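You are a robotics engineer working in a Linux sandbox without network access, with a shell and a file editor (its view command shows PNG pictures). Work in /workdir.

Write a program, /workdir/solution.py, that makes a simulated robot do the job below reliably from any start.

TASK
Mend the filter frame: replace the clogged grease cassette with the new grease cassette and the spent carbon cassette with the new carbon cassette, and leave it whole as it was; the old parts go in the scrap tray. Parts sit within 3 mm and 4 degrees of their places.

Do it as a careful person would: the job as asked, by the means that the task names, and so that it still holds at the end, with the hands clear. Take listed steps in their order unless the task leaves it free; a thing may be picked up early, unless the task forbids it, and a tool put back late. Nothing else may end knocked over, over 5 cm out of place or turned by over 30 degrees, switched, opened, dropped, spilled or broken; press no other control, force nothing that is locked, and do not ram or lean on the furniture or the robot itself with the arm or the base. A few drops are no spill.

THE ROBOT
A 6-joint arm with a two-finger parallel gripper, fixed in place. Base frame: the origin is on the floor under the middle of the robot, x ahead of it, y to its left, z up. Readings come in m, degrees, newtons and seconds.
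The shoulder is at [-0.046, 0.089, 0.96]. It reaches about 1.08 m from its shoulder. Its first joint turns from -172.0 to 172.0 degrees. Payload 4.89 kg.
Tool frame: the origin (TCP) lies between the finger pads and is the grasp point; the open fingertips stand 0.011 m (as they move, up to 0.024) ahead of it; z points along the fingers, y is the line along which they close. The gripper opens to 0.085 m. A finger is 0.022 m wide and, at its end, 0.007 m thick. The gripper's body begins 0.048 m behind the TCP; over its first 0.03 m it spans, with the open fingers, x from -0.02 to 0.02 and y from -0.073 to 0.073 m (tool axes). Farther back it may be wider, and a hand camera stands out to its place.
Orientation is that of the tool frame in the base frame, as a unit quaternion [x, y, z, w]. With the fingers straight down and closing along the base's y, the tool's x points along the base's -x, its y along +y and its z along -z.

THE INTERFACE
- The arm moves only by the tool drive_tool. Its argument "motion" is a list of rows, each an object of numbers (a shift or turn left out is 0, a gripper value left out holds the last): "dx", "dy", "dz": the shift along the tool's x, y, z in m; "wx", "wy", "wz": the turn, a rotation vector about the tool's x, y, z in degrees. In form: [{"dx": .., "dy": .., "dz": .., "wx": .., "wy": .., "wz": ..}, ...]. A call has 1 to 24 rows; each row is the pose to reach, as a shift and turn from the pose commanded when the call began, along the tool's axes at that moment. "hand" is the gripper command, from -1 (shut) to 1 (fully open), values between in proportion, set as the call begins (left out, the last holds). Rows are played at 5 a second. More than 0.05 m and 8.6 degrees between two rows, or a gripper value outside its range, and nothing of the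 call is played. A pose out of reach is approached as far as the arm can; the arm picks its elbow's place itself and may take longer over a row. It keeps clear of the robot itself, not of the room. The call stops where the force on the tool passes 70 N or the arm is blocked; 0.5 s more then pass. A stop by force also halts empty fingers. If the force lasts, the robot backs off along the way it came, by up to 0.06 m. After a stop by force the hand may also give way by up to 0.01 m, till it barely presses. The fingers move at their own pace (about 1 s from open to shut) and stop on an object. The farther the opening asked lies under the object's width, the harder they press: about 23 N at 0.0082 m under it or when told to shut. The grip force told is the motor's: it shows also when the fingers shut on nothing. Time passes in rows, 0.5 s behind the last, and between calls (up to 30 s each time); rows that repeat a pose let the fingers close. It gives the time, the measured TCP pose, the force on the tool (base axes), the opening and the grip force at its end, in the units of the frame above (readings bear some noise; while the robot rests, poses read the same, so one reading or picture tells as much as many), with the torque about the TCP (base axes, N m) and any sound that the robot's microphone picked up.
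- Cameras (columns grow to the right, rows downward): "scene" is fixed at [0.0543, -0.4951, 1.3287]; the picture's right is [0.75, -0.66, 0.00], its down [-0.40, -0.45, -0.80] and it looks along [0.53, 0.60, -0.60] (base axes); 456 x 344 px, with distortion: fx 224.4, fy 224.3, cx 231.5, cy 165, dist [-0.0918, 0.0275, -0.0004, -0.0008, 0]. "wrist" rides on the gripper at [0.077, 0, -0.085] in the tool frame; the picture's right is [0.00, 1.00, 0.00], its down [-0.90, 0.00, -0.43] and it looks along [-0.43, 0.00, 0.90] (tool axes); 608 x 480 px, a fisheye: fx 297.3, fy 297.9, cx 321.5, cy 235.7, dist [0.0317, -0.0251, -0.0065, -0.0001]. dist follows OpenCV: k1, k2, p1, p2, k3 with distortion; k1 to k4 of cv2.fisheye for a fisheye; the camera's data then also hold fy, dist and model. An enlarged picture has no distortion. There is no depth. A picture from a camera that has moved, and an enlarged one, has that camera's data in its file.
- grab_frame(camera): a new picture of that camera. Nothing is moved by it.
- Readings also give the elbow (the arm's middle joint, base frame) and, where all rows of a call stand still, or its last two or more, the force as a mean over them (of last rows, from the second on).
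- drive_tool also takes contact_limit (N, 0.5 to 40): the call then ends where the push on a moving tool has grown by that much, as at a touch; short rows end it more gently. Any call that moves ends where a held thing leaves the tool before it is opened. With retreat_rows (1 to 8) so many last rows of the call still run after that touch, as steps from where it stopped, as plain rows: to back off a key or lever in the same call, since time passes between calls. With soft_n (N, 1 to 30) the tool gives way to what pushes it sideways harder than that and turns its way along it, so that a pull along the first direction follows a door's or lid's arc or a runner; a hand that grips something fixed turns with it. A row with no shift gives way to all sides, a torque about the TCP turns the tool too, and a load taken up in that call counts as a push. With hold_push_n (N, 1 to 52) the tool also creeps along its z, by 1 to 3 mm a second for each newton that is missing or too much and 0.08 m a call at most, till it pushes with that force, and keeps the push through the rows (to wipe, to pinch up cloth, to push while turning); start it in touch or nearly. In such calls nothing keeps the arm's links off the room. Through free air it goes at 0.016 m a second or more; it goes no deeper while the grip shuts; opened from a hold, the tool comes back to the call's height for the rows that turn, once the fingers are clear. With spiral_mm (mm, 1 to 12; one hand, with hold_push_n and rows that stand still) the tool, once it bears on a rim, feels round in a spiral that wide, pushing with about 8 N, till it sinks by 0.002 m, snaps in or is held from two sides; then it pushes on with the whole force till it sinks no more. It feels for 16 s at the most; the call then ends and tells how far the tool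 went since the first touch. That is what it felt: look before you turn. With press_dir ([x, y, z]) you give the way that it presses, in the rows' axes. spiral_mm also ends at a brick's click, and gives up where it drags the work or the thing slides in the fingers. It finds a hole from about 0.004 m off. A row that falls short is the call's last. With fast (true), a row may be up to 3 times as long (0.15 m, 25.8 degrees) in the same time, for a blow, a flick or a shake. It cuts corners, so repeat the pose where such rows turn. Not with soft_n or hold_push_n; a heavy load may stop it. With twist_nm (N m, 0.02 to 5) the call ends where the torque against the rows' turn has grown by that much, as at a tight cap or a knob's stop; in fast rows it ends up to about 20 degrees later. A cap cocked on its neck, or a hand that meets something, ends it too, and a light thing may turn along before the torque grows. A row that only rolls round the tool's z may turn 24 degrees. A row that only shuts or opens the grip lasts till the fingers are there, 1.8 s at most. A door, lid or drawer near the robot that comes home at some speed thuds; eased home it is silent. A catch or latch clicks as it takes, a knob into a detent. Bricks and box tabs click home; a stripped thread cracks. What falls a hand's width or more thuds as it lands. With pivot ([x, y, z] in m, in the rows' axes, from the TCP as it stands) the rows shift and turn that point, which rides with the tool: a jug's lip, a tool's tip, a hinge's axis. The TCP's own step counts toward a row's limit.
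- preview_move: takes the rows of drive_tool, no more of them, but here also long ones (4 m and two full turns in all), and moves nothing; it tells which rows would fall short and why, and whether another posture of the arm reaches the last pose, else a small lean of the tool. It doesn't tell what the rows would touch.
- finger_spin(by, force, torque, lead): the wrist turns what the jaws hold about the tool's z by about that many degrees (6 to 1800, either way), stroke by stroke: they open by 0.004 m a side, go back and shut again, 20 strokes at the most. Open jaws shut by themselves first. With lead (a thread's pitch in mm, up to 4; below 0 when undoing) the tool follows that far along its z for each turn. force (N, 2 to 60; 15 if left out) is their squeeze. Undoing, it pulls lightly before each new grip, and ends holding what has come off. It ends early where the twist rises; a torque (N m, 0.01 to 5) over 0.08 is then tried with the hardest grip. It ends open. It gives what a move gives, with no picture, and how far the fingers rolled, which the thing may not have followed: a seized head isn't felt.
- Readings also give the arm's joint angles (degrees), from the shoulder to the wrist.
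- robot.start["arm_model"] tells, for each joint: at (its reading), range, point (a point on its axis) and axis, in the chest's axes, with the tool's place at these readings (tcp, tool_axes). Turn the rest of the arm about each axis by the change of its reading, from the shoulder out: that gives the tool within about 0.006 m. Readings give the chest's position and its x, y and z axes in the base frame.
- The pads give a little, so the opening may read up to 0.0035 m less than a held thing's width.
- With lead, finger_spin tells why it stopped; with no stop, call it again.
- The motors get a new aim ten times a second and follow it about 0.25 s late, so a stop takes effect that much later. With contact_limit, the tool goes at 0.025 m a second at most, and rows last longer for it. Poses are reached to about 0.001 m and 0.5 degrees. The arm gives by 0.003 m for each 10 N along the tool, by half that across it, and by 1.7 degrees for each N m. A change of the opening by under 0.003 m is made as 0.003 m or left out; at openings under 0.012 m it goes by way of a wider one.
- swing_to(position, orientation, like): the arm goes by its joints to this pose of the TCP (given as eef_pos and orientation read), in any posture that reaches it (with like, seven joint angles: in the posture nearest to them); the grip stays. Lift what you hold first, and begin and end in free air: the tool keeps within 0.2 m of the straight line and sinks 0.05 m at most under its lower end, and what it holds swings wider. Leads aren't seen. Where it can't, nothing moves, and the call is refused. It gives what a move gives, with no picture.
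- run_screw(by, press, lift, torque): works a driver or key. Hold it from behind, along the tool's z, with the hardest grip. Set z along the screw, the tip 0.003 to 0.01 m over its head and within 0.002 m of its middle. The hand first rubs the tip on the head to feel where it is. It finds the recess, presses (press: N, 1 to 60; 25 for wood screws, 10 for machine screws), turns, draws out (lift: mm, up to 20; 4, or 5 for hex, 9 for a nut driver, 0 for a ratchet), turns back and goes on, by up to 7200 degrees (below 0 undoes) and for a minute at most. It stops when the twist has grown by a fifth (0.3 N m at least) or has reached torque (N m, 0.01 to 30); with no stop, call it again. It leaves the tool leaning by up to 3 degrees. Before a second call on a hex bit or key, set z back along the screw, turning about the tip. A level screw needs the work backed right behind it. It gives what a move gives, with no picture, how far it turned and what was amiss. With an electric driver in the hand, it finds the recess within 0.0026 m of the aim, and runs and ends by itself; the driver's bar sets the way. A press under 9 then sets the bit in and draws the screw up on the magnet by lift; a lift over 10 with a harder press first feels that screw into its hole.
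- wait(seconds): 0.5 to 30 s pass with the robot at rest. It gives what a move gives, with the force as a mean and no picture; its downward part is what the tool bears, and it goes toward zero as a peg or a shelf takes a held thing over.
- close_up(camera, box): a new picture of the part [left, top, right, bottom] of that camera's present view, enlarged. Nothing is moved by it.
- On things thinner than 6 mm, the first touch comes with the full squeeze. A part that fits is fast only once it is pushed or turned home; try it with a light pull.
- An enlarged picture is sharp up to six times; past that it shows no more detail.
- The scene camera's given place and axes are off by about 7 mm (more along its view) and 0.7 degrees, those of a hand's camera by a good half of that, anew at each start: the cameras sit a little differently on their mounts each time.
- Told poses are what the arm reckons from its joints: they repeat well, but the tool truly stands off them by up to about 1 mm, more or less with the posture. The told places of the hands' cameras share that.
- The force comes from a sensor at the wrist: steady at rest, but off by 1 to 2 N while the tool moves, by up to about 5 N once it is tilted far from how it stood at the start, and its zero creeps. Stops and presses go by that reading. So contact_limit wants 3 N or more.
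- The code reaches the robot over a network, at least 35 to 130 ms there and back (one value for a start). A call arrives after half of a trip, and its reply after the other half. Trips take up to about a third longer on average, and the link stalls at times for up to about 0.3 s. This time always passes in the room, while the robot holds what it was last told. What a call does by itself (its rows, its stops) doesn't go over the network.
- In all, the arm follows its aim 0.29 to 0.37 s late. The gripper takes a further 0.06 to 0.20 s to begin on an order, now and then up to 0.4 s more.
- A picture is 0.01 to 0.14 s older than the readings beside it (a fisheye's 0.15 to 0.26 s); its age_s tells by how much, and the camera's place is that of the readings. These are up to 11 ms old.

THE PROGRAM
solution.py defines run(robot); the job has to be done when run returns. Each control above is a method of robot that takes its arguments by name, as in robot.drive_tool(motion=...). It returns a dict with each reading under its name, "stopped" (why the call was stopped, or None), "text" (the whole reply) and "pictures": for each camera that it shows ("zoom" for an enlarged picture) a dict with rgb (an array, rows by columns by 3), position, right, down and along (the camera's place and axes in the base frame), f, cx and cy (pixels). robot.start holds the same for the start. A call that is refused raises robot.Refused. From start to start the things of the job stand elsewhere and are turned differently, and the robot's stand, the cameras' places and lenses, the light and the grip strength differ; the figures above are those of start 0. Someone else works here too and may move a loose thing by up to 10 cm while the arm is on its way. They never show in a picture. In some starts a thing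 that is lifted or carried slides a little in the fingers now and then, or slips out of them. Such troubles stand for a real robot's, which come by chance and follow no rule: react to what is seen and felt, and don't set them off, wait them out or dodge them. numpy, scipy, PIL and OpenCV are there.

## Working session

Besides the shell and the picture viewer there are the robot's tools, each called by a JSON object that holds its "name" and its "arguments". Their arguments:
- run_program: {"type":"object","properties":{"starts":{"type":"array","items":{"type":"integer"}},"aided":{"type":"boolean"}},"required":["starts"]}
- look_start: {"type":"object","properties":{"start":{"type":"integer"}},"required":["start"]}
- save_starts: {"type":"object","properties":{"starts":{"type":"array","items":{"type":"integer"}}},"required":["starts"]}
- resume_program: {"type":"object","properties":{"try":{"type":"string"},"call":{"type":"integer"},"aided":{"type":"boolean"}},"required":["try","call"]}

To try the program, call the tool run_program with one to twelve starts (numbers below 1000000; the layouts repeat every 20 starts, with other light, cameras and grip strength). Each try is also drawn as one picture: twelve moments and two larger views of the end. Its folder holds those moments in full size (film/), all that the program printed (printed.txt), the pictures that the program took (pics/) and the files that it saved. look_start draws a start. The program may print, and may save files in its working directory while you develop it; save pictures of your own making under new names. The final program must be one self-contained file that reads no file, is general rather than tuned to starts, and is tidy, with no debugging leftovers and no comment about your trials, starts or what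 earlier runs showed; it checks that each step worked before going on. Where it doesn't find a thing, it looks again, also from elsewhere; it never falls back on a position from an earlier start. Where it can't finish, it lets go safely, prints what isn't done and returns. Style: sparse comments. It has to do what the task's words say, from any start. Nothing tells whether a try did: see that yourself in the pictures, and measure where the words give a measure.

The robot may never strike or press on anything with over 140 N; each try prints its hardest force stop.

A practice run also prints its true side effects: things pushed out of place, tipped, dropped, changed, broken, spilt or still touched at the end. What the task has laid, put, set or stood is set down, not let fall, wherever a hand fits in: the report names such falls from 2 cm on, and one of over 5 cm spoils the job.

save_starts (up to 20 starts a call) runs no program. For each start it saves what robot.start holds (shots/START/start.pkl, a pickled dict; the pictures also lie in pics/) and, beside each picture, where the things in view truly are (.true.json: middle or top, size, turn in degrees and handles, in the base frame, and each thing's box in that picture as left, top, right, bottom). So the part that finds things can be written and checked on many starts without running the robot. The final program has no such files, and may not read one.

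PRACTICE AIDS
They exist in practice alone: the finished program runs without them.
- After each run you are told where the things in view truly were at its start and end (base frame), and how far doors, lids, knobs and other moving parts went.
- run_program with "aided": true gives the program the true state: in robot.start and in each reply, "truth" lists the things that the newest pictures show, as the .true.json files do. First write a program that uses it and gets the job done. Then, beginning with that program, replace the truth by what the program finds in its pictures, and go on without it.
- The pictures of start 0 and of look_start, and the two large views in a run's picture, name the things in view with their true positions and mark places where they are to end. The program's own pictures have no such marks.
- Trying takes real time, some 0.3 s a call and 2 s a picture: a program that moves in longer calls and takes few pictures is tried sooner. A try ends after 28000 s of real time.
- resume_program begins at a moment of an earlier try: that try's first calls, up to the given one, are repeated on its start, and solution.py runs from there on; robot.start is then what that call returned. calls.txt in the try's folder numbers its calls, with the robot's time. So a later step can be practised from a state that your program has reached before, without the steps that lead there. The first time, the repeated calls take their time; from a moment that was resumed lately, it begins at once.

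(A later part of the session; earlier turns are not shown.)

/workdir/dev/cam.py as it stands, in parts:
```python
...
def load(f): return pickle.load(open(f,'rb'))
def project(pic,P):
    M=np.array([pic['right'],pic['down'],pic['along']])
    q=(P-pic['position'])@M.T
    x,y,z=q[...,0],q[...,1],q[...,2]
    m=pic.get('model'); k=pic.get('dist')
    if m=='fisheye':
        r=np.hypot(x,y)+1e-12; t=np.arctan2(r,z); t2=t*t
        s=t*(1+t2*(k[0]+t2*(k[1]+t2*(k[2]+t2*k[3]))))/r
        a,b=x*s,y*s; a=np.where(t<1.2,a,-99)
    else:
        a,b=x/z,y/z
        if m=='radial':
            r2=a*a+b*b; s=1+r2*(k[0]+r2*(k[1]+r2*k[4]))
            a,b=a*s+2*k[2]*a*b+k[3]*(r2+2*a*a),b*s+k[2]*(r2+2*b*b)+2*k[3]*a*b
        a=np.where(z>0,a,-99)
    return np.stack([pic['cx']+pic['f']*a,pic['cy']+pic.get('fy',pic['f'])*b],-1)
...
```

View /workdir/pics/m1.png

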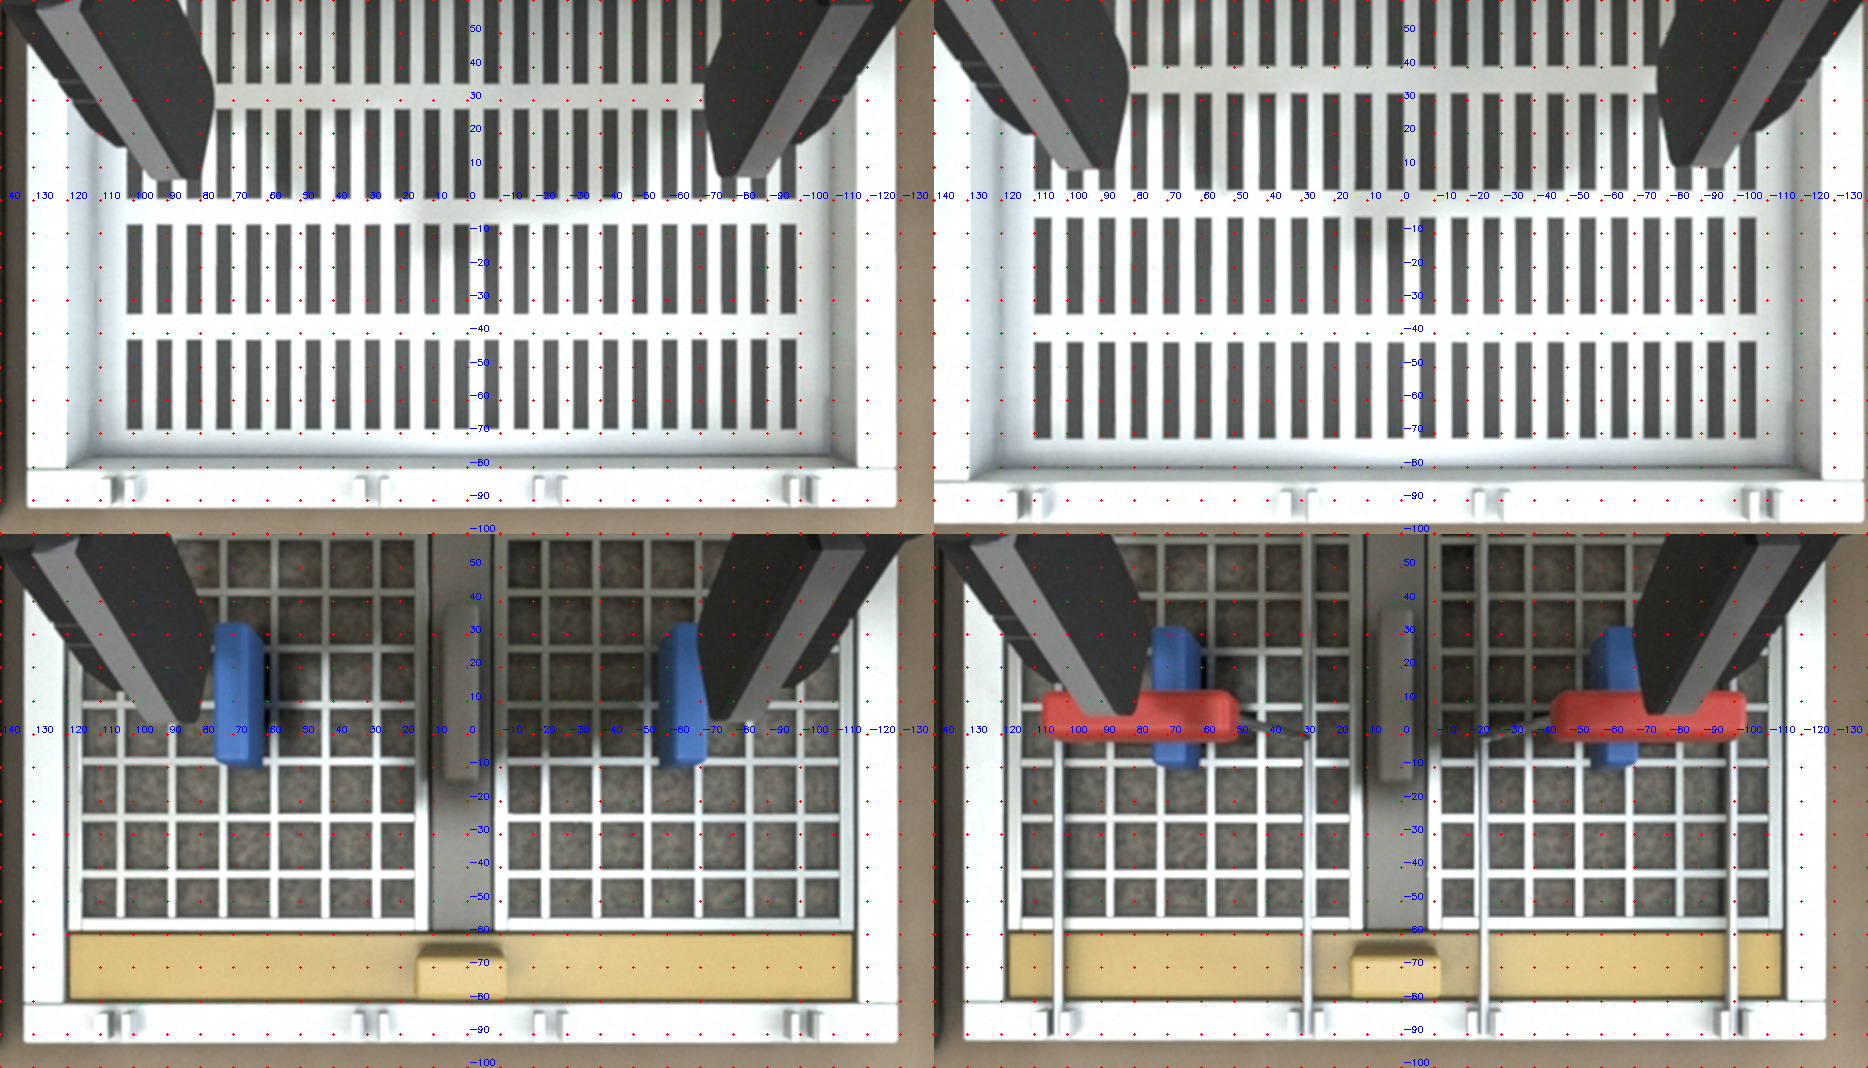

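View /workdir/pics/m2.png

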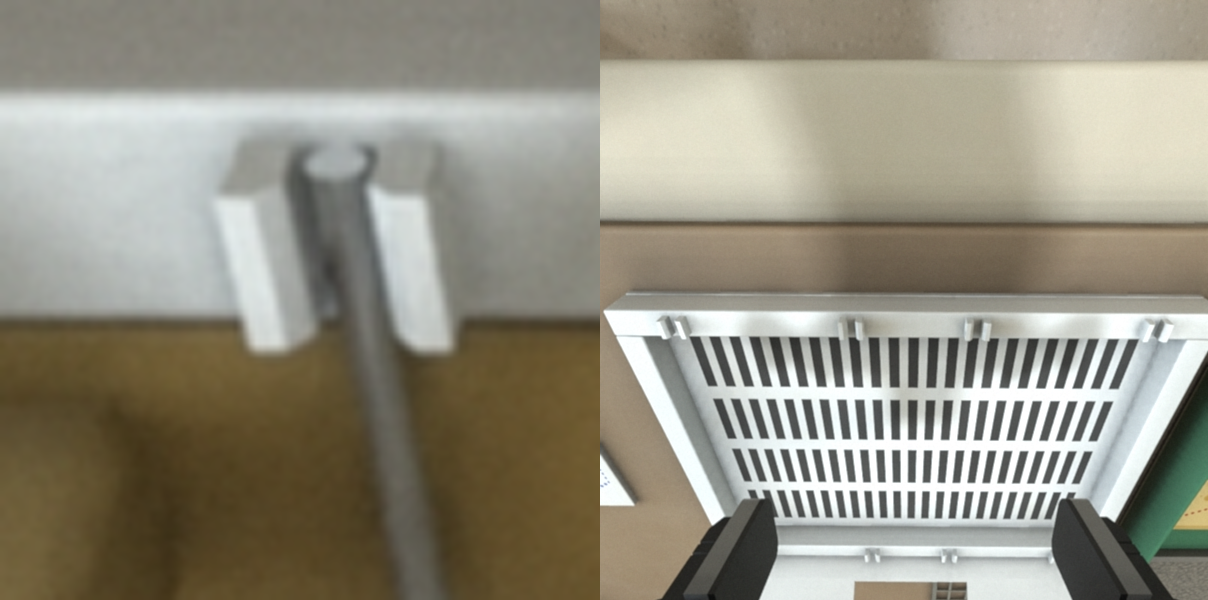

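```bash
cd /workdir; cat > dev/vision.py <<'E'
import cv2
import numpy as np
from scipy.spatial.transform import Rotation

MM = 0.001
EX, EY, EZ = np.eye(3)


# ---------------------------------------------------------------- poses (4 x 4)

def pose(p=(0, 0, 0), yaw=0.0, pitch=0.0, roll=0.0):
    T = np.eye(4)
    T[:3, :3] = Rotation.from_euler('ZYX', [yaw, pitch, roll], degrees=True).as_matrix()
    T[:3, 3] = p
    return T


def inv(T):
    return np.linalg.inv(T)


def apply(T, P):
    return np.asarray(P) @ T[:3, :3].T + T[:3, 3]


def yaw_of(T):
    return np.degrees(np.arctan2(-T[0, 1], T[1, 1]))


def tilt_of(T):
    return np.degrees(np.arccos(min(1.0, abs(T[2, 2]))))


def wrap(angle, period=360.0):
    return (angle + period / 2) % period - period / 2


def twist(x):
    T = np.eye(4)
    T[:3, :3] = Rotation.from_rotvec(x[3:]).as_matrix()
    T[:3, 3] = x[:3]
    return T


def untwist(T):
    return np.r_[T[:3, 3], Rotation.from_matrix(T[:3, :3]).as_rotvec()]


def spread(*mm_and_degrees):
    s = np.array(mm_and_degrees, float)
    return np.r_[s[:3] * MM, np.radians(s[3:])]


# ---------------------------------------------------------------- edge models of the parts

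# Colour axes, and for each tone the axes along which a part may differ from what lies beside it.
AXES = np.array([[.33, .34, .33], [-.33, -.34, -.33], [-.7, 0, .7], [.7, 0, -.7], [.8, -.8, 0], [-.8, .8, 0]], np.float32)
BRIGHT, DARK, BLUE, YELLOW, RED, GREEN, PALE, ANY = range(8)
TONES = np.vstack([np.eye(6), [1, 0, 1, 0, 0, 0], [1, 1, 1, 1, 0, 0]]).astype(np.float32)


class Shape:
    """Edge samples and solid boxes; sizes are given in mm, with the origin under the part's middle."""

    def __init__(self):
        self.rows, self.solids = [], []

    def edge(self, p, q, face, out, tone, crease=-1, depth=0.0, radius=0.0, step=4.0, tag=''):
        p, q = np.array(p, float), np.array(q, float)
        n = max(1, int(np.linalg.norm(q - p) / step + 0.37))
        for s in (np.arange(n) + 0.5) / n:
            self.rows.append(((p + s * (q - p)) * MM, face, out, tone, crease, depth * MM, radius * MM, tag))

    def line(self, p, q, out, tone, face=EZ, **kw):
        self.edge(p, q, face, out, tone, tone, 1e6, **kw)

    def outline(self, lo, hi, z, tone, hole=False, trim=1.0, **kw):
        for k in (0, 1):
            for side, sign in ((lo, -1), (hi, 1)):
                p, q = np.array([lo[0] + trim, lo[1] + trim, z]), np.array([hi[0] - trim, hi[1] - trim, z])
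                p[k] = q[k] = side[k]
                self.edge(p, q, EZ, np.eye(3)[k] * (-sign if hole else sign), tone, **kw)

    def solid(self, lo, hi, T=np.eye(4)):
        self.solids.append((inv(T), np.array(lo) * MM, np.array(hi) * MM))

    def slab(self, lo, hi, tone, crease=-1, tag='', step=4.0):
        self.solid(lo, hi)
        self.outline(lo, hi, hi[2], tone, crease=crease, depth=hi[2] - lo[2], tag=tag, step=step)
        for k in (0, 1):
            for side, sign in ((lo, -1), (hi, 1)):
                p, q = np.array([lo[0] + 1, lo[1] + 1, lo[2]]), np.array([hi[0] - 1, hi[1] - 1, lo[2]])
                p[k] = q[k] = side[k]
                self.edge(p, q, np.eye(3)[k] * sign, -EZ, PALE if tone == BRIGHT else tone, tag='foot', step=step)

    def tab(self, lo, hi, tone, radius=2.0, standing=True):
        lo, hi = np.array(lo, float) + radius, np.array(hi, float) - radius
        self.solid(lo - radius, hi + radius)
        faces = [(k, s) for k in range(3) for s in (-1, 1) if not (standing and (k, s) == (2, -1))]
        for i, a in faces:
            for j, b in faces:
                if i != j:
                    p, q = lo.copy(), hi.copy()
                    p[i] = q[i] = (hi if a > 0 else lo)[i]
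                    p[j] = q[j] = (hi if b > 0 else lo)[j]
                    self.edge(p, q, np.eye(3)[i] * a, np.eye(3)[j] * b, tone, radius=radius, step=2.5, tag='tab')

    def done(self):
        cols = [np.array(c) for c in zip(*self.rows)]
        self.points, self.face, self.out, self.tone, self.crease, self.depth, self.radius, self.tag = cols
        return self


def hand_shape(width):
    s = Shape()
    w = width / MM / 2
    for sign in (-1, 1):
        for x, y0, y1, z0, z1 in ((13, w - 1.5, w + 10, -20, 25.5 - 13 * (w / 42.5) ** 2),
                                  (15, w - 1.5, w + 19, -30, 8 - 13 * (w / 42.5) ** 2),
                                  (21, w - 1.5, w + 40, -70, -9 - 13 * (w / 42.5) ** 2)):
            s.solid((-x, min(sign * y0, sign * y1), z0), (x, max(sign * y0, sign * y1), z1))
    s.solid((-22, -75, -100), (22, 75, -40))
    return s


# ---------------------------------------------------------------- pictures

class View:
    """A wrist picture; mount corrects the told place of the camera."""

    def __init__(self, pic, tool, width, mount):
        self.pic, self.tool, self.mount = pic, tool, mount
        self.hand = (hand_shape(width), tool)
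        self.told = np.eye(4)
        self.told[:3] = np.array([pic['right'], pic['down'], pic['along'], pic['position']]).T
        self.told[:3, :3] = Rotation.from_matrix(self.told[:3, :3]).as_matrix()
        self.image = cv2.GaussianBlur(np.asarray(pic['rgb'], np.float32), (0, 0), 0.6)

    @property
    def camera(self):
        return self.told @ self.mount

    def project(self, P):
        q = apply(inv(self.camera), P)
        r = np.hypot(q[..., 0], q[..., 1]) + 1e-12
        t = np.arctan2(r, q[..., 2])
        pic = self.pic
        if pic.get('model') == 'fisheye':
            k, t2 = pic['dist'], np.minimum(t, 1.2) ** 2
            d = t * (1 + t2 * (k[0] + t2 * (k[1] + t2 * (k[2] + t2 * k[3]))))
        else:
            d = np.tan(np.minimum(t, 1.4))
        uv = q[..., :2] * (d / r)[..., None] * [pic['f'], pic.get('fy', pic['f'])] + [pic['cx'], pic['cy']]
        h, w = self.image.shape[:2]
        inside = (t < 1.05) & (uv[..., 0] > 3) & (uv[..., 0] < w - 4) & (uv[..., 1] > 3) & (uv[..., 1] < h - 4)
        return uv, inside

    def sample(self, uv):
        uv = uv.astype(np.float32)
        return cv2.remap(self.image, uv[..., 0], uv[..., 1], cv2.INTER_CUBIC, borderMode=cv2.BORDER_REPLICATE)

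    def hidden(self, P, bodies=()):
        hit = np.zeros(P.shape[:-1], bool)
        for shape, T in [self.hand, *bodies]:
            for local, lo, hi in shape.solids:
                M = local @ inv(T)
                eye = apply(M, self.camera[:3, 3])
                ray = apply(M, P) - eye + 1e-12
                a, b = (lo - eye) / ray, (hi - eye) / ray
                near, far = np.minimum(a, b).max(-1), np.maximum(a, b).min(-1)
                hit |= (near < far) & (near < 1) & (far > 0)
        return hit


class Contour:
    """The visible edge samples of a posed shape in one view, with the edge strength across each."""

    def __init__(self, view, shape, T, others, reach):
        P, A, B = apply(T, shape.points), shape.face @ T[:3, :3].T, shape.out @ T[:3, :3].T
        v = view.camera[:3, 3] - P
        dist = np.linalg.norm(v, axis=1)
        v /= dist[:, None]
        a, b = (A * v).sum(1), (B * v).sum(1)
        side_shows = (b > 0) & (shape.depth < 1)
        wide = (shape.crease >= 0) & (shape.depth * b * view.pic['f'] / dist > 3.5)
        m = (a[:, None] * B - b[:, None] * A) / (np.hypot(a, b)[:, None] + 1e-9)
        P = P + m * shape.radius[:, None]
        uv, inside = view.project(P)
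        i = np.flatnonzero(inside & (a > 0.02) & (~side_shows | wide))
        P, m, v, uv = P[i], m[i], v[i], uv[i]
        seen = ~view.hidden(P + 0.3 * MM * m + 1.5 * MM * v, [(shape, T)])
        for s in (-1, 1):
            seen &= ~view.hidden(P + s * 1.2 * MM * m + 2.5 * MM * v, others)
        i, P, m, uv = i[seen], P[seen], m[seen], uv[seen]
        D = np.stack([view.project(P + 1e-5 * e)[0] - uv for e in (EX, EY, EZ)], -1) / 1e-5
        along = np.einsum('nij,nj->ni', D, np.cross(A[i], B[i]))
        along /= np.linalg.norm(along, axis=1, keepdims=True) + 1e-9
        n = along[:, ::-1] * [1, -1]
        n *= np.sign(np.einsum('ni,nij,nj->n', n, D, m))[:, None]
        self.index, self.P, self.uv, self.normal = i, P, uv, n
        self.grad = np.einsum('ni,nij->nj', n, D)
        self.J = np.hstack([self.grad, np.cross(P - T[:3, 3], self.grad)])
        self.J = np.hstack([self.J[:, :3] @ T[:3, :3], self.J[:, 3:] @ T[:3, :3]])
        steps = np.arange(-reach - 0.5, reach + 0.6, 0.5)
        self.steps = steps[1:-1]
        self.strength = np.zeros((len(i), len(self.steps)), np.float32)
        if len(i):
            line = uv[:, None] + steps[:, None] * n[:, None]
            profile = sum(view.sample(line + s * along[:, None]) for s in (-0.8, 0, 0.8)) / 3
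            tone = TONES[np.where(side_shows[i], shape.crease[i], shape.tone[i])]
            self.strength = (((profile[:, :-2] - profile[:, 2:]) @ AXES.T) * tone[:, None]).max(-1)

    def peaks(self):
        s = self.strength
        top = np.zeros(s.shape, bool)
        top[:, 1:-1] = (s[:, 1:-1] >= s[:, :-2]) & (s[:, 1:-1] > s[:, 2:]) & (s[:, 1:-1] > 2.5)
        return top * s / (s + 7)

    def match(self, width):
        peaks = self.peaks()
        k = (peaks * self.strength ** 0.5 * np.exp(-0.5 * (self.steps / width) ** 2)).argmax(1).clip(1, len(self.steps) - 2)
        rows = np.arange(len(k))
        left, mid, right = (self.strength[rows, k + d] for d in (-1, 0, 1))
        shift = (left - right) / np.minimum(left - 2 * mid + right, -1e-6) / 4
        return self.steps[k] + shift.clip(-0.25, 0.25), peaks[rows, k]
E
cat > dev/shapes_p.py <<'E'
from vision import *
PAR=dict(fo_u=93,fo_v=133,fi_u=81,fi_v=121,rim=21.5,floor=4,sl_p=9.9,sl_w=4.9,sl_v=0,sl_up=38.2,sl_l=29.3,sl_u=0,
 fl_u0=93,fl_z0=20,fl_ang=62,fl_len=66,fl_w=133,win_v=40,win_a=24,win_b=44,
 g_u=69,g_v=55,g_z=3,g_b=4,g_w=2.5,g_wz=2.5,g_pu=17.25,g_pv=15.71,gt_u=20,gt_v=5,gt_z=21,
 r_v=38,r_z=1.5,r_r=1.6,r_u=92,rh_u=6,rh_v=25,rh_z0=31,rh_z1=42.5,
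 c_u=69,c_v=120,c_z=8,c_rv=9,c_rz=12,ct_u=25,ct_v=5,ct_z=31,
 e_u=80,e_v=120,e_z=5,e_b=-60,e_bz=17,et_u0=-76,et_u1=-64,et_v=13,et_z=38)
def frame_shape(p=PAR):
    s=Shape(); U,V,u,v,z=p['fo_u'],p['fo_v'],p['fi_u'],p['fi_v'],p['rim']
    for lo,hi in (((-U,-V,0),(-u,V,z)),((u,-V,0),(U,V,z)),((-U,-V,0),(U,-v,z)),((-U,v,0),(U,V,z))): s.solid(lo,hi)
    clips=(-103,-27,27,103)
    for c in clips:
        for x in(-87,87): s.solid((x-5,c-5.5,z),(x+5,c+5.5,z+7))
    for sg in(-1,1):
        s.edge((-U+1,sg*V,z),(U-1,sg*V,z),EZ,sg*EY,BRIGHT,BRIGHT,z,tag='rim')
        s.edge((-U+1,sg*V,0),(U-1,sg*V,0),sg*EY,-EZ,PALE,tag='foot')
    s.edge((-U,-V+1,z),(-U,V-1,z),EZ,-EX,BRIGHT,BRIGHT,z,tag='rim')
    s.edge((-U,-V+1,0),(-U,V-1,0),-EX,-EZ,PALE,tag='foot')
    s.outline((-u,-v),(u,v),z,BRIGHT,hole=True,crease=BRIGHT,depth=1e6,tag='pocket')
    for i in range(4):
        for j in range(23):
            x=(i-1.5)*p['sl_up']+p['sl_u']; y=(j-11)*p['sl_p']+p['sl_v']
            s.outline((x-p['sl_l']/2,y-p['sl_w']/2),(x+p['sl_l']/2,y+p['sl_w']/2),p['floor'],DARK,crease=DARK,depth=1e6,step=12,tag='slot')
    T=pose(np.array([p['fl_u0'],0,p['fl_z0']])*MM,0,-p['fl_ang']); R=T[:3,:3]
    f=lambda a,b: apply(T,np.array([a,b,0])*MM)/MM
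    L,W=p['fl_len'],p['fl_w']
    s.solid((0,-W,-2.5),(L,W,0),T)
    s.line(f(L,-W+1),f(L,W-1),R[:,0],PALE,face=R[:,2],tag='flap')
    for sg in(-1,1):
        s.line(f(5,sg*W),f(L-1,sg*W),sg*EY,PALE,face=R[:,2],tag='flap')
        s.line(f(p['win_a']+1,sg*p['win_v']),f(p['win_b']-1,sg*p['win_v']),-sg*EY,PALE,face=R[:,2],tag='window')
    s.line(f(p['win_a'],1-p['win_v']),f(p['win_a'],p['win_v']-1),R[:,0],PALE,face=R[:,2],tag='window')
    s.line(f(p['win_b'],1-p['win_v']),f(p['win_b'],p['win_v']-1),-R[:,0],PALE,face=R[:,2],tag='window')
    return s.done()
def grid_shape(p=PAR):
    s=Shape(); U,V=p['g_u'],p['g_v']
    s.slab((-U,-V,0),(U,V,p['g_z']),PALE,tag='plate')
    s.tab((-p['gt_u'],-p['gt_v'],2),(p['gt_u'],p['gt_v'],p['gt_z']),BLUE)
    w=p['g_w']/2
    xs=[(i-4)*p['g_pu'] for i in range(9)]; ys=[(j-3.5)*p['g_pv'] for j in range(8)]
    for i in range(8):
        for j in range(7):
            lo=(xs[i]+w if i else p['g_b']-U, ys[j]+w if j else p['g_b']-V)
            hi=(xs[i+1]-w if i<7 else U-p['g_b'], ys[j+1]-w if j<6 else V-p['g_b'])
            s.outline(lo,hi,p['g_wz'],PALE,hole=True,step=7,tag='mesh')
    return s.done()
def retainer_shape(p=PAR):
    s=Shape()
    for y in(-p['r_v'],p['r_v']):
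        for sg in(-1,1):
            s.line((-p['r_u']+1,y,p['r_z']),(p['r_u']-1,y,p['r_z']),sg*EY,ANY,radius=p['r_r'],tag='rod')
        s.solid((-p['r_u'],y-1,0.5),(p['r_u'],y+1,2.5))
    s.tab((-p['rh_u'],-p['rh_v'],p['rh_z0']),(p['rh_u'],p['rh_v'],p['rh_z1']),RED,standing=False)
    return s.done()
def carbon_shape(p=PAR,tone=DARK):
    s=Shape(); U,V=p['c_u'],p['c_v']
    s.slab((-U,-V,0),(U,V,p['c_z']),tone,tag='plate')
    s.solid((-U,-p['c_rv'],0),(U,p['c_rv'],p['c_rz']))
    s.outline((-U,-p['c_rv']),(U,p['c_rv']),p['c_rz'],ANY,tag='rib')
    s.tab((-p['ct_u'],-p['ct_v'],p['c_rz']-2),(p['ct_u'],p['ct_v'],p['ct_z']),ANY)
    return s.done()
def grease_shape(p=PAR,tone=BRIGHT):
    s=Shape(); U,V=p['e_u'],p['e_v']
    s.slab((p['e_b']-3,-V,0),(U,V,p['e_z']),tone,tag='plate')
    s.slab((-U,-V,0),(p['e_b'],V,p['e_bz']),tone,crease=BRIGHT,tag='bar')
    s.tab((p['et_u0'],-p['et_v'],p['e_bz']-2),(p['et_u1'],p['et_v'],p['et_z']),ANY)
    return s.done()
E
cat > dev/tools.py <<'E'
import pickle,sys
sys.path.insert(0,'/workdir/dev')
from vision import *
def loadview(f,mount):
    d=pickle.load(open(f,'rb'))
    T=np.eye(4); T[:3,:3]=d['R']; T[:3,3]=d['p']
    v=View(d['pic'],T,d.get('w',0.085),mount); v.name=f; v.truth=d.get('truth'); return v
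def draw(view,bodies,scale=2,crop=None,match=True):
    im=cv2.resize(np.asarray(view.pic['rgb'])[:,:,::-1],None,fx=scale,fy=scale,interpolation=cv2.INTER_CUBIC)
    for k,(s,T) in enumerate(bodies):
        c=Contour(view,s,T,bodies[:k]+bodies[k+1:],3)
        r,w=c.match(1.5)
        for uv,ri,wi in zip(c.uv,r,w):
            col=(0,255,0) if wi>0 and abs(ri)<1 else (0,0,255)
            cv2.circle(im,tuple(np.round(((uv+.5)*scale-.5)*16).astype(int)),14,col,-1,cv2.LINE_AA,4)
    return im
E
cat > dev/learn.py <<'E'
from tools import *
import shapes_p as sp, json, os
R='/workdir/runs/006_start17/'
mount=np.eye(4)
P=dict(sp.PAR)
mk=dict(F=sp.frame_shape,G=sp.grid_shape,R=sp.retainer_shape,C=sp.carbon_shape,Co=lambda p:sp.carbon_shape(p,ANY),E=sp.grease_shape,Eo=lambda p:sp.grease_shape(p,YELLOW))
X,Y=.608,.247
B=dict(F=['F',pose((X,Y,.752))],Eo=['Eo',pose((X,Y,.756))],Co=['Co',pose((X+.01,Y,.761))],G1=['G',pose((X+.01,Y+.065,.769))],G2=['G',pose((X+.01,Y-.065,.769))],
 R1=['R',pose((X,Y+.065,.7735))],R2=['R',pose((X,Y-.065,.7735))],Rp=['R',pose((.421,-.361,.74))],Gp=['G',pose((.421,-.621,.74))],E=['E',pose((.587,-.066,.752))],C=['C',pose((.823,-.121,.752),98)])
sets=dict(empty=['F'],full=['F','Eo','Co','G1','G2','R1','R2'],grids=['F','Eo','Co','G1','G2'],carb=['F','Eo','Co'],grea=['F','Eo'],ret=['Rp'],grid=['Gp'],ng=['E'],nc=['C'])
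V={n:[loadview(f'{R}{n}_{k}{z}.pkl',mount) for k in range(4) for z in('','z')] for n in sets}
def solve(names,keys,widths,freecam=True,percam=False):
    bn=sorted({b for n in names for b in sets[n]})
    views=[(n,v) for n in names for v in V[n]]
    for wd in widths:
        S={k:mk[k](P) for k in {B[b][0] for b in bn}}
        dS={k:{} for k in S}
        for key in keys:
            q=dict(P); q[key]+=1e-3
            for k in S:
                s2=mk[k](q)
                if len(s2.points)==len(S[k].points) and (np.abs(s2.points-S[k].points).max()>0 or np.abs(s2.radius-S[k].radius).max()>0):
                    dS[k][key]=((s2.points-S[k].points)/1e-3,(s2.radius-S[k].radius)/1e-3)
        n=6+4*len(bn)+len(keys)+(6*len(views) if percam else 0); H=np.zeros((n,n)); g=np.zeros(n); stats={}
        for vi,(nm,v) in enumerate(views):
            for b in sets[nm]:
                k,T=B[b]; c=Contour(v,S[k],T,[(S[B[o][0]],B[o][1]) for o in sets[nm] if o!=b],max(3,2*wd))
                if not len(c.P): continue
                r,w0=c.match(wd); w=w0/(1+(r/(wd*.6))**2)
                J=np.zeros((len(r),n)); C=v.camera
                Jc=-np.hstack([c.grad@C[:3,:3],np.cross(c.P-C[:3,3],c.grad)@C[:3,:3]])
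                if freecam: J[:,:6]=Jc
                if percam: o=n-6*len(views)+6*vi; J[:,o:o+6]=Jc
                o=6+4*bn.index(b); J[:,o:o+4]=c.J[:,[0,1,2,5]]
                for j,key in enumerate(keys):
                    if key in dS[k]:
                        dp,dr=dS[k][key]
                        J[:,6+4*len(bn)+j]=((dp[c.index]@T[:3,:3].T)*c.grad).sum(1)+dr[c.index]*np.linalg.norm(c.grad,axis=1)
                H+=J.T@(J*w[:,None]); g+=J.T@(w*r)
                for t in set(S[k].tag[c.index]):
                    m=S[k].tag[c.index]==t; stats.setdefault((b,t),[]).append((r[m],w0[m]))
        d=np.r_[np.full(6,1e3),np.full(4*len(bn),1e3),np.full(len(keys),.3)]
        for i,b in enumerate(bn):
            if b in('E','C','Gp','Rp'): d[6+4*i+2]=1e3
        if percam: d=np.r_[d,np.tile(1/spread(.1,.1,.1,.03,.03,.03)**2*10,len(views))]
        x=np.linalg.solve(H+np.diag(d),g)
        mount[:]=mount@twist(x[:6])
        for i,b in enumerate(bn):
            y=x[6+4*i:10+4*i]; B[b][1]=B[b][1]@twist(np.r_[y[:3],0,0,y[3]])
        for j,key in enumerate(keys): P[key]+=x[6+4*len(bn)+j]
    print('mount',np.round(untwist(mount)/spread(1,1,1,1,1,1),2))
    for b in bn: print(b,np.round(B[b][1][:3,3]*1000,2),round(yaw_of(B[b][1]),2))
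    print({k:round(float(P[k]),2) for k in keys})
    for k,l in sorted(stats.items()):
        r=np.concatenate([a for a,_ in l]); w=np.concatenate([a for _,a in l]); ok=(w>0)&(abs(r)<1.5)
        print(k[0],k[1],len(r),'in %.2f mean %.2f rms %.2f'%(ok.mean(),r[ok].mean(),r[ok].std()),end=' | ')
    print()
def show(items,out):
    S={k:mk[k](P) for k in mk}
    ims=[draw(V[n][i],[(S[B[b][0]],B[b][1]) for b in sets[n]],1.5) for n,i in items]
    ims=[np.pad(i,((0,912-i.shape[0]),(0,0),(0,0))) for i in ims]
    cv2.imwrite(out,np.vstack([np.hstack(ims[i:i+2]) for i in range(0,len(ims),2)]))
def save(): pickle.dump((P,B,mount),open('/workdir/dev/learned.pkl','wb'))
def restore():
    p,b,m=pickle.load(open('/workdir/dev/learned.pkl','rb')); P.update(p); B.update(b); mount[:]=m
E
cd dev; python3 - <<'E'
from learn import *
mount[:]=twist(spread(-1.5,0,-4,0,0,0))
import time; t=time.time()
solve(['empty'],[],[6,6,4,4,3,2])
solve(['empty'],[k for k in P if k[:2] in('sl','fl','wi')],[4,3,3,2,2,1.5])
print(time.time()-t)
save()
show([('empty',0),('empty',3),('empty',5),('empty',6)],'/workdir/pics/m1.png')
E
```

```text
mount [-2.13 -1.53 -5.02 -0.24 -0.05  0.09]
F [606.99 246.23 751.68] -0.08
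{}
F flap 148 in 0.49 mean 1.02 rms 0.59 | F foot 132 in 0.68 mean -0.15 rms 0.42 | F pocket 1284 in 0.97 mean -0.22 rms 0.55 | F rim 864 in 1.00 mean 0.44 rms 0.36 | F slot 4148 in 0.97 mean 0.08 rms 0.54 | F window 178 in 0.19 mean -0.50 rms 0.85 | 
mount [-1.91 -1.03 -4.69 -0.15 -0.1   0.07]
F [606.98 246.19 751.75] -0.07
{'floor': 4.18, 'sl_p': 9.81, 'sl_w': 5.01, 'sl_v': 0.1, 'sl_up': 38.04, 'sl_l': 29.54, 'sl_u': 0.1, 'fl_u0': 100.1, 'fl_z0': 16.2, 'fl_ang': 70.93, 'fl_len': 68.88, 'fl_w': 133.69, 'win_v': 39.23, 'win_a': 18.94, 'win_b': 45.88}
F flap 148 in 0.99 mean 0.04 rms 0.46 | F foot 132 in 0.66 mean -0.50 rms 0.43 | F pocket 1284 in 0.99 mean 0.00 rms 0.53 | F rim 808 in 1.00 mean 0.08 rms 0.37 | F slot 4150 in 1.00 mean -0.03 rms 0.34 | F window 194 in 0.98 mean -0.04 rms 0.46 | 
2.12599778175354
```

View /workdir/pics/m1.png

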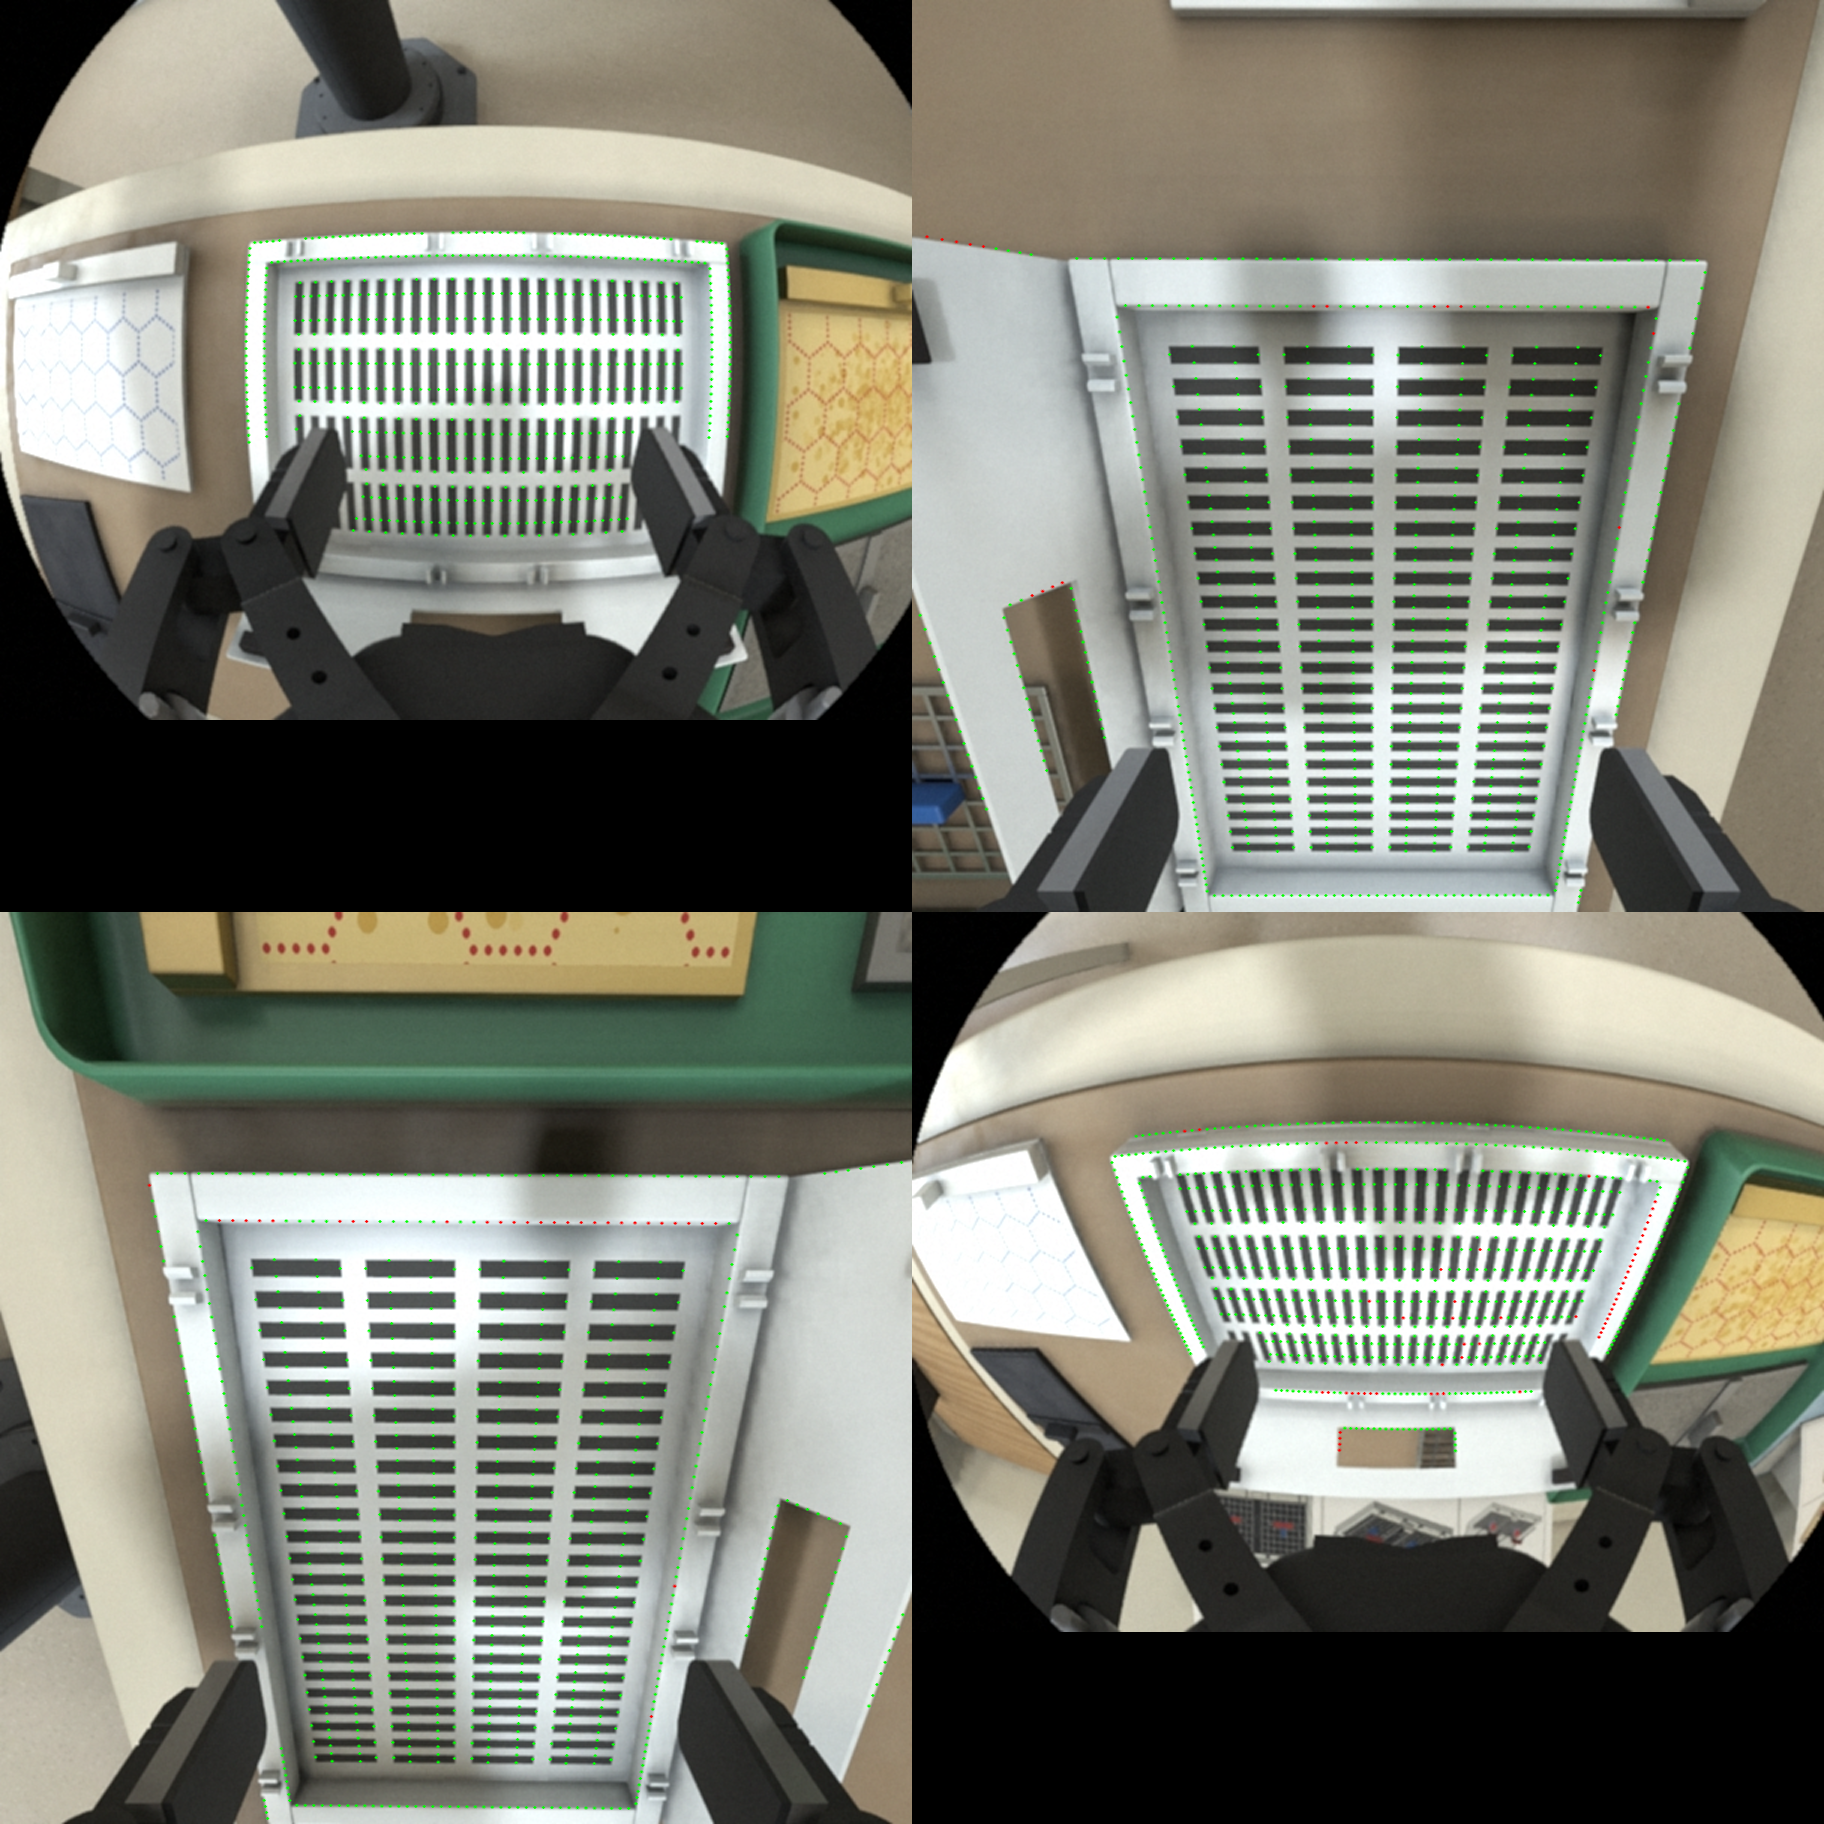

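```bash
cd /workdir/dev; python3 - <<'E'
from learn import *
restore()
d=(21-P['fl_z0'])/np.sin(np.radians(P['fl_ang'])); P['fl_u0']+=d*np.cos(np.radians(P['fl_ang'])); P['fl_z0']=21
for k in('fl_len','win_a','win_b'): P[k]-=d
for b in B:
    if b!='F': B[b][1][:2,3]+=[-.001,-.0008]
al=list(sets)
solve(al,[],[4,3,3,2],percam=True)
keys=[k for k in P if k not in('fl_z0','g_z','e_u','c_u','r_z','r_u','rh_z1','fo_v','g_v')]
solve(al,keys,[4,3,3,2,2,1.5,1.5,1.2],percam=True)
save()
show([('full',3),('ret',3),('nc',3),('ng',3)],'/workdir/pics/m1.png')
E
```

```text
mount [-1.4  -0.68 -5.02 -0.09 -0.2   0.14]
C [ 821.76 -121.77  751.27] 98.38
Co [617.11 246.14 761.95] -0.3
E [585.99 -66.76 751.61] -0.11
Eo [606.94 246.29 755.54] -0.17
F [606.99 246.19 752.08] -0.15
G1 [617.41 311.3  769.42] -0.15
G2 [617.03 181.25 769.68] -0.17
Gp [ 420.52 -621.31  740.53] -0.19
R1 [607.38 311.33 773.87] -0.08
R2 [607.11 180.95 773.76] -0.11
Rp [ 419.95 -361.35  740.18] -0.16
{}
C foot 304 in 0.99 mean -0.44 rms 0.44 | C plate 889 in 1.00 mean 0.02 rms 0.44 | C rib 294 in 0.84 mean -0.23 rms 0.71 | C tab 190 in 0.86 mean -0.22 rms 0.81 | Co plate 1044 in 0.66 mean -0.38 rms 0.69 | Co rib 1137 in 0.71 mean 0.08 rms 0.81 | Co tab 920 in 0.85 mean -0.41 rms 0.57 | E bar 825 in 0.88 mean -0.07 rms 0.58 | E foot 118 in 0.94 mean -0.91 rms 0.27 | E plate 786 in 1.00 mean 0.17 rms 0.34 | E tab 176 in 0.91 mean 0.25 rms 0.54 | Eo bar 3141 in 0.89 mean -0.23 rms 0.57 | Eo plate 668 in 0.98 mean -0.04 rms 0.41 | Eo tab 640 in 0.89 mean 0.18 rms 0.55 | F flap 680 in 0.99 mean -0.11 rms 0.45 | F foot 660 in 0.76 mean -0.63 rms 0.43 | F pocket 6078 in 1.00 mean -0.08 rms 0.48 | F rim 4023 in 1.00 mean 0.10 rms 0.42 | F slot 4146 in 1.00 mean -0.03 rms 0.35 | F window 962 in 0.99 mean -0.04 rms 0.47 | G1 mesh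 1717 in 0.98 mean 0.18 rms 0.38 | G1 plate 1164 in 0.95 mean -0.23 rms 0.49 | G1 tab 248 in 0.98 mean -0.22 rms 0.42 | G2 mesh 1698 in 0.98 mean 0.15 rms 0.40 | G2 plate 1170 in 0.98 mean -0.15 rms 0.46 | G2 tab 198 in 0.93 mean -0.36 rms 0.43 | Gp foot 190 in 0.40 mean -0.72 rms 0.35 | Gp mesh 1104 in 1.00 mean 0.05 rms 0.37 | Gp plate 786 in 1.00 mean -0.17 rms 0.39 | Gp tab 242 in 1.00 mean -0.26 rms 0.43 | R1 rod 1098 in 0.84 mean -0.47 rms 0.52 | R1 tab 269 in 0.79 mean -0.36 rms 0.61 | R2 rod 1099 in 0.82 mean -0.18 rms 0.78 | R2 tab 260 in 0.82 mean -0.30 rms 0.61 | Rp rod 1396 in 0.85 mean -0.52 rms 0.61 | Rp tab 336 in 0.78 mean -0.50 rms 0.69 | 
mount [-1.55 -0.73 -4.76 -0.1  -0.17  0.15]
C [ 821.86 -121.78  753.81] 98.4
Co [617.55 246.05 769.21] -0.26
E [585.88 -66.75 753.19] -0.1
Eo [606.9  246.35 757.2 ] -0.15
F [606.97 246.2  753.47] -0.15
G1 [617.35 311.18 769.24] -0.13
G2 [617.   181.36 769.24] -0.16
Gp [ 420.46 -621.31  740.32] -0.19
R1 [607.39 311.16 774.3 ] -0.11
R2 [607.12 181.05 774.76] -0.11
Rp [ 420.05 -361.32  740.73] -0.22
{'fo_u': 92.92, 'fi_u': 81.06, 'fi_v': 121.02, 'rim': 19.89, 'floor': 2.6, 'sl_p': 9.81, 'sl_w': 5.01, 'sl_v': 0.1, 'sl_up': 38.03, 'sl_l': 29.52, 'sl_u': 0.12, 'fl_u0': 102.01, 'fl_ang': 70.17, 'fl_len': 61.81, 'fl_w': 133.48, 'win_v': 39.09, 'win_a': 12.37, 'win_b': 39.05, 'g_u': 68.95, 'g_b': 4.36, 'g_w': 2.47, 'g_wz': 2.81, 'g_pu': 17.25, 'g_pv': 15.65, 'gt_u': 19.78, 'gt_v': 4.88, 'gt_z': 20.97, 'r_v': 37.99, 'r_r': 1.06, 'rh_u': 5.72, 'rh_v': 23.51, 'rh_z0': 28.96, 'c_v': 120.55, 'c_z': 4.75, 'c_rv': 10.16, 'c_rz': 3.46, 'ct_u': 25.28, 'ct_v': 4.72, 'ct_z': 23.27, 'e_v': 120.03, 'e_z': 3.4, 'e_b': -60.06, 'e_bz': 14.62, 'et_u0': -75.79, 'et_u1': -63.87, 'et_v': 13.09, 'et_z': 36.85}
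C foot 308 in 0.99 mean 0.09 rms 0.38 | C plate 960 in 0.95 mean 0.06 rms 0.48 | C rib 294 in 0.60 mean -0.06 rms 0.92 | C tab 208 in 0.91 mean -0.32 rms 0.69 | Co plate 3262 in 0.86 mean 0.10 rms 0.68 | Co rib 788 in 0.81 mean 0.03 rms 0.57 | Co tab 922 in 0.93 mean 0.00 rms 0.63 | E bar 775 in 0.95 mean -0.13 rms 0.41 | E foot 118 in 1.00 mean -0.03 rms 0.34 | E plate 786 in 1.00 mean 0.08 rms 0.30 | E tab 188 in 0.94 mean 0.06 rms 0.47 | Eo bar 2422 in 0.87 mean 0.06 rms 0.50 | Eo plate 716 in 0.95 mean -0.22 rms 0.41 | Eo tab 682 in 0.94 mean -0.04 rms 0.51 | F flap 675 in 1.00 mean 0.02 rms 0.45 | F foot 660 in 0.91 mean 0.04 rms 0.71 | F pocket 5841 in 1.00 mean 0.00 rms 0.45 | F rim 4026 in 1.00 mean 0.05 rms 0.42 | F slot 4146 in 1.00 mean -0.03 rms 0.34 | F window 974 in 0.99 mean -0.03 rms 0.48 | G1 mesh 617 in 0.95 mean 0.09 rms 0.34 | G1 plate 430 in 0.96 mean -0.18 rms 0.50 | G1 tab 252 in 0.98 mean 0.10 rms 0.42 | G2 mesh 732 in 1.00 mean -0.02 rms 0.34 | G2 plate 602 in 1.00 mean -0.19 rms 0.46 | G2 tab 186 in 0.95 mean -0.04 rms 0.49 | Gp foot 190 in 0.36 mean -0.72 rms 0.26 | Gp mesh 1104 in 1.00 mean 0.03 rms 0.33 | Gp plate 786 in 1.00 mean -0.13 rms 0.38 | Gp tab 244 in 1.00 mean -0.04 rms 0.44 | R1 rod 1100 in 0.98 mean 0.10 rms 0.54 | R1 tab 266 in 0.95 mean 0.01 rms 0.50 | R2 rod 1100 in 0.95 mean 0.02 rms 0.54 | R2 tab 258 in 0.92 mean 0.13 rms 0.49 | Rp rod 1396 in 0.99 mean -0.03 rms 0.58 | Rp tab 334 in 0.89 mean -0.19 rms 0.52 | 
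```

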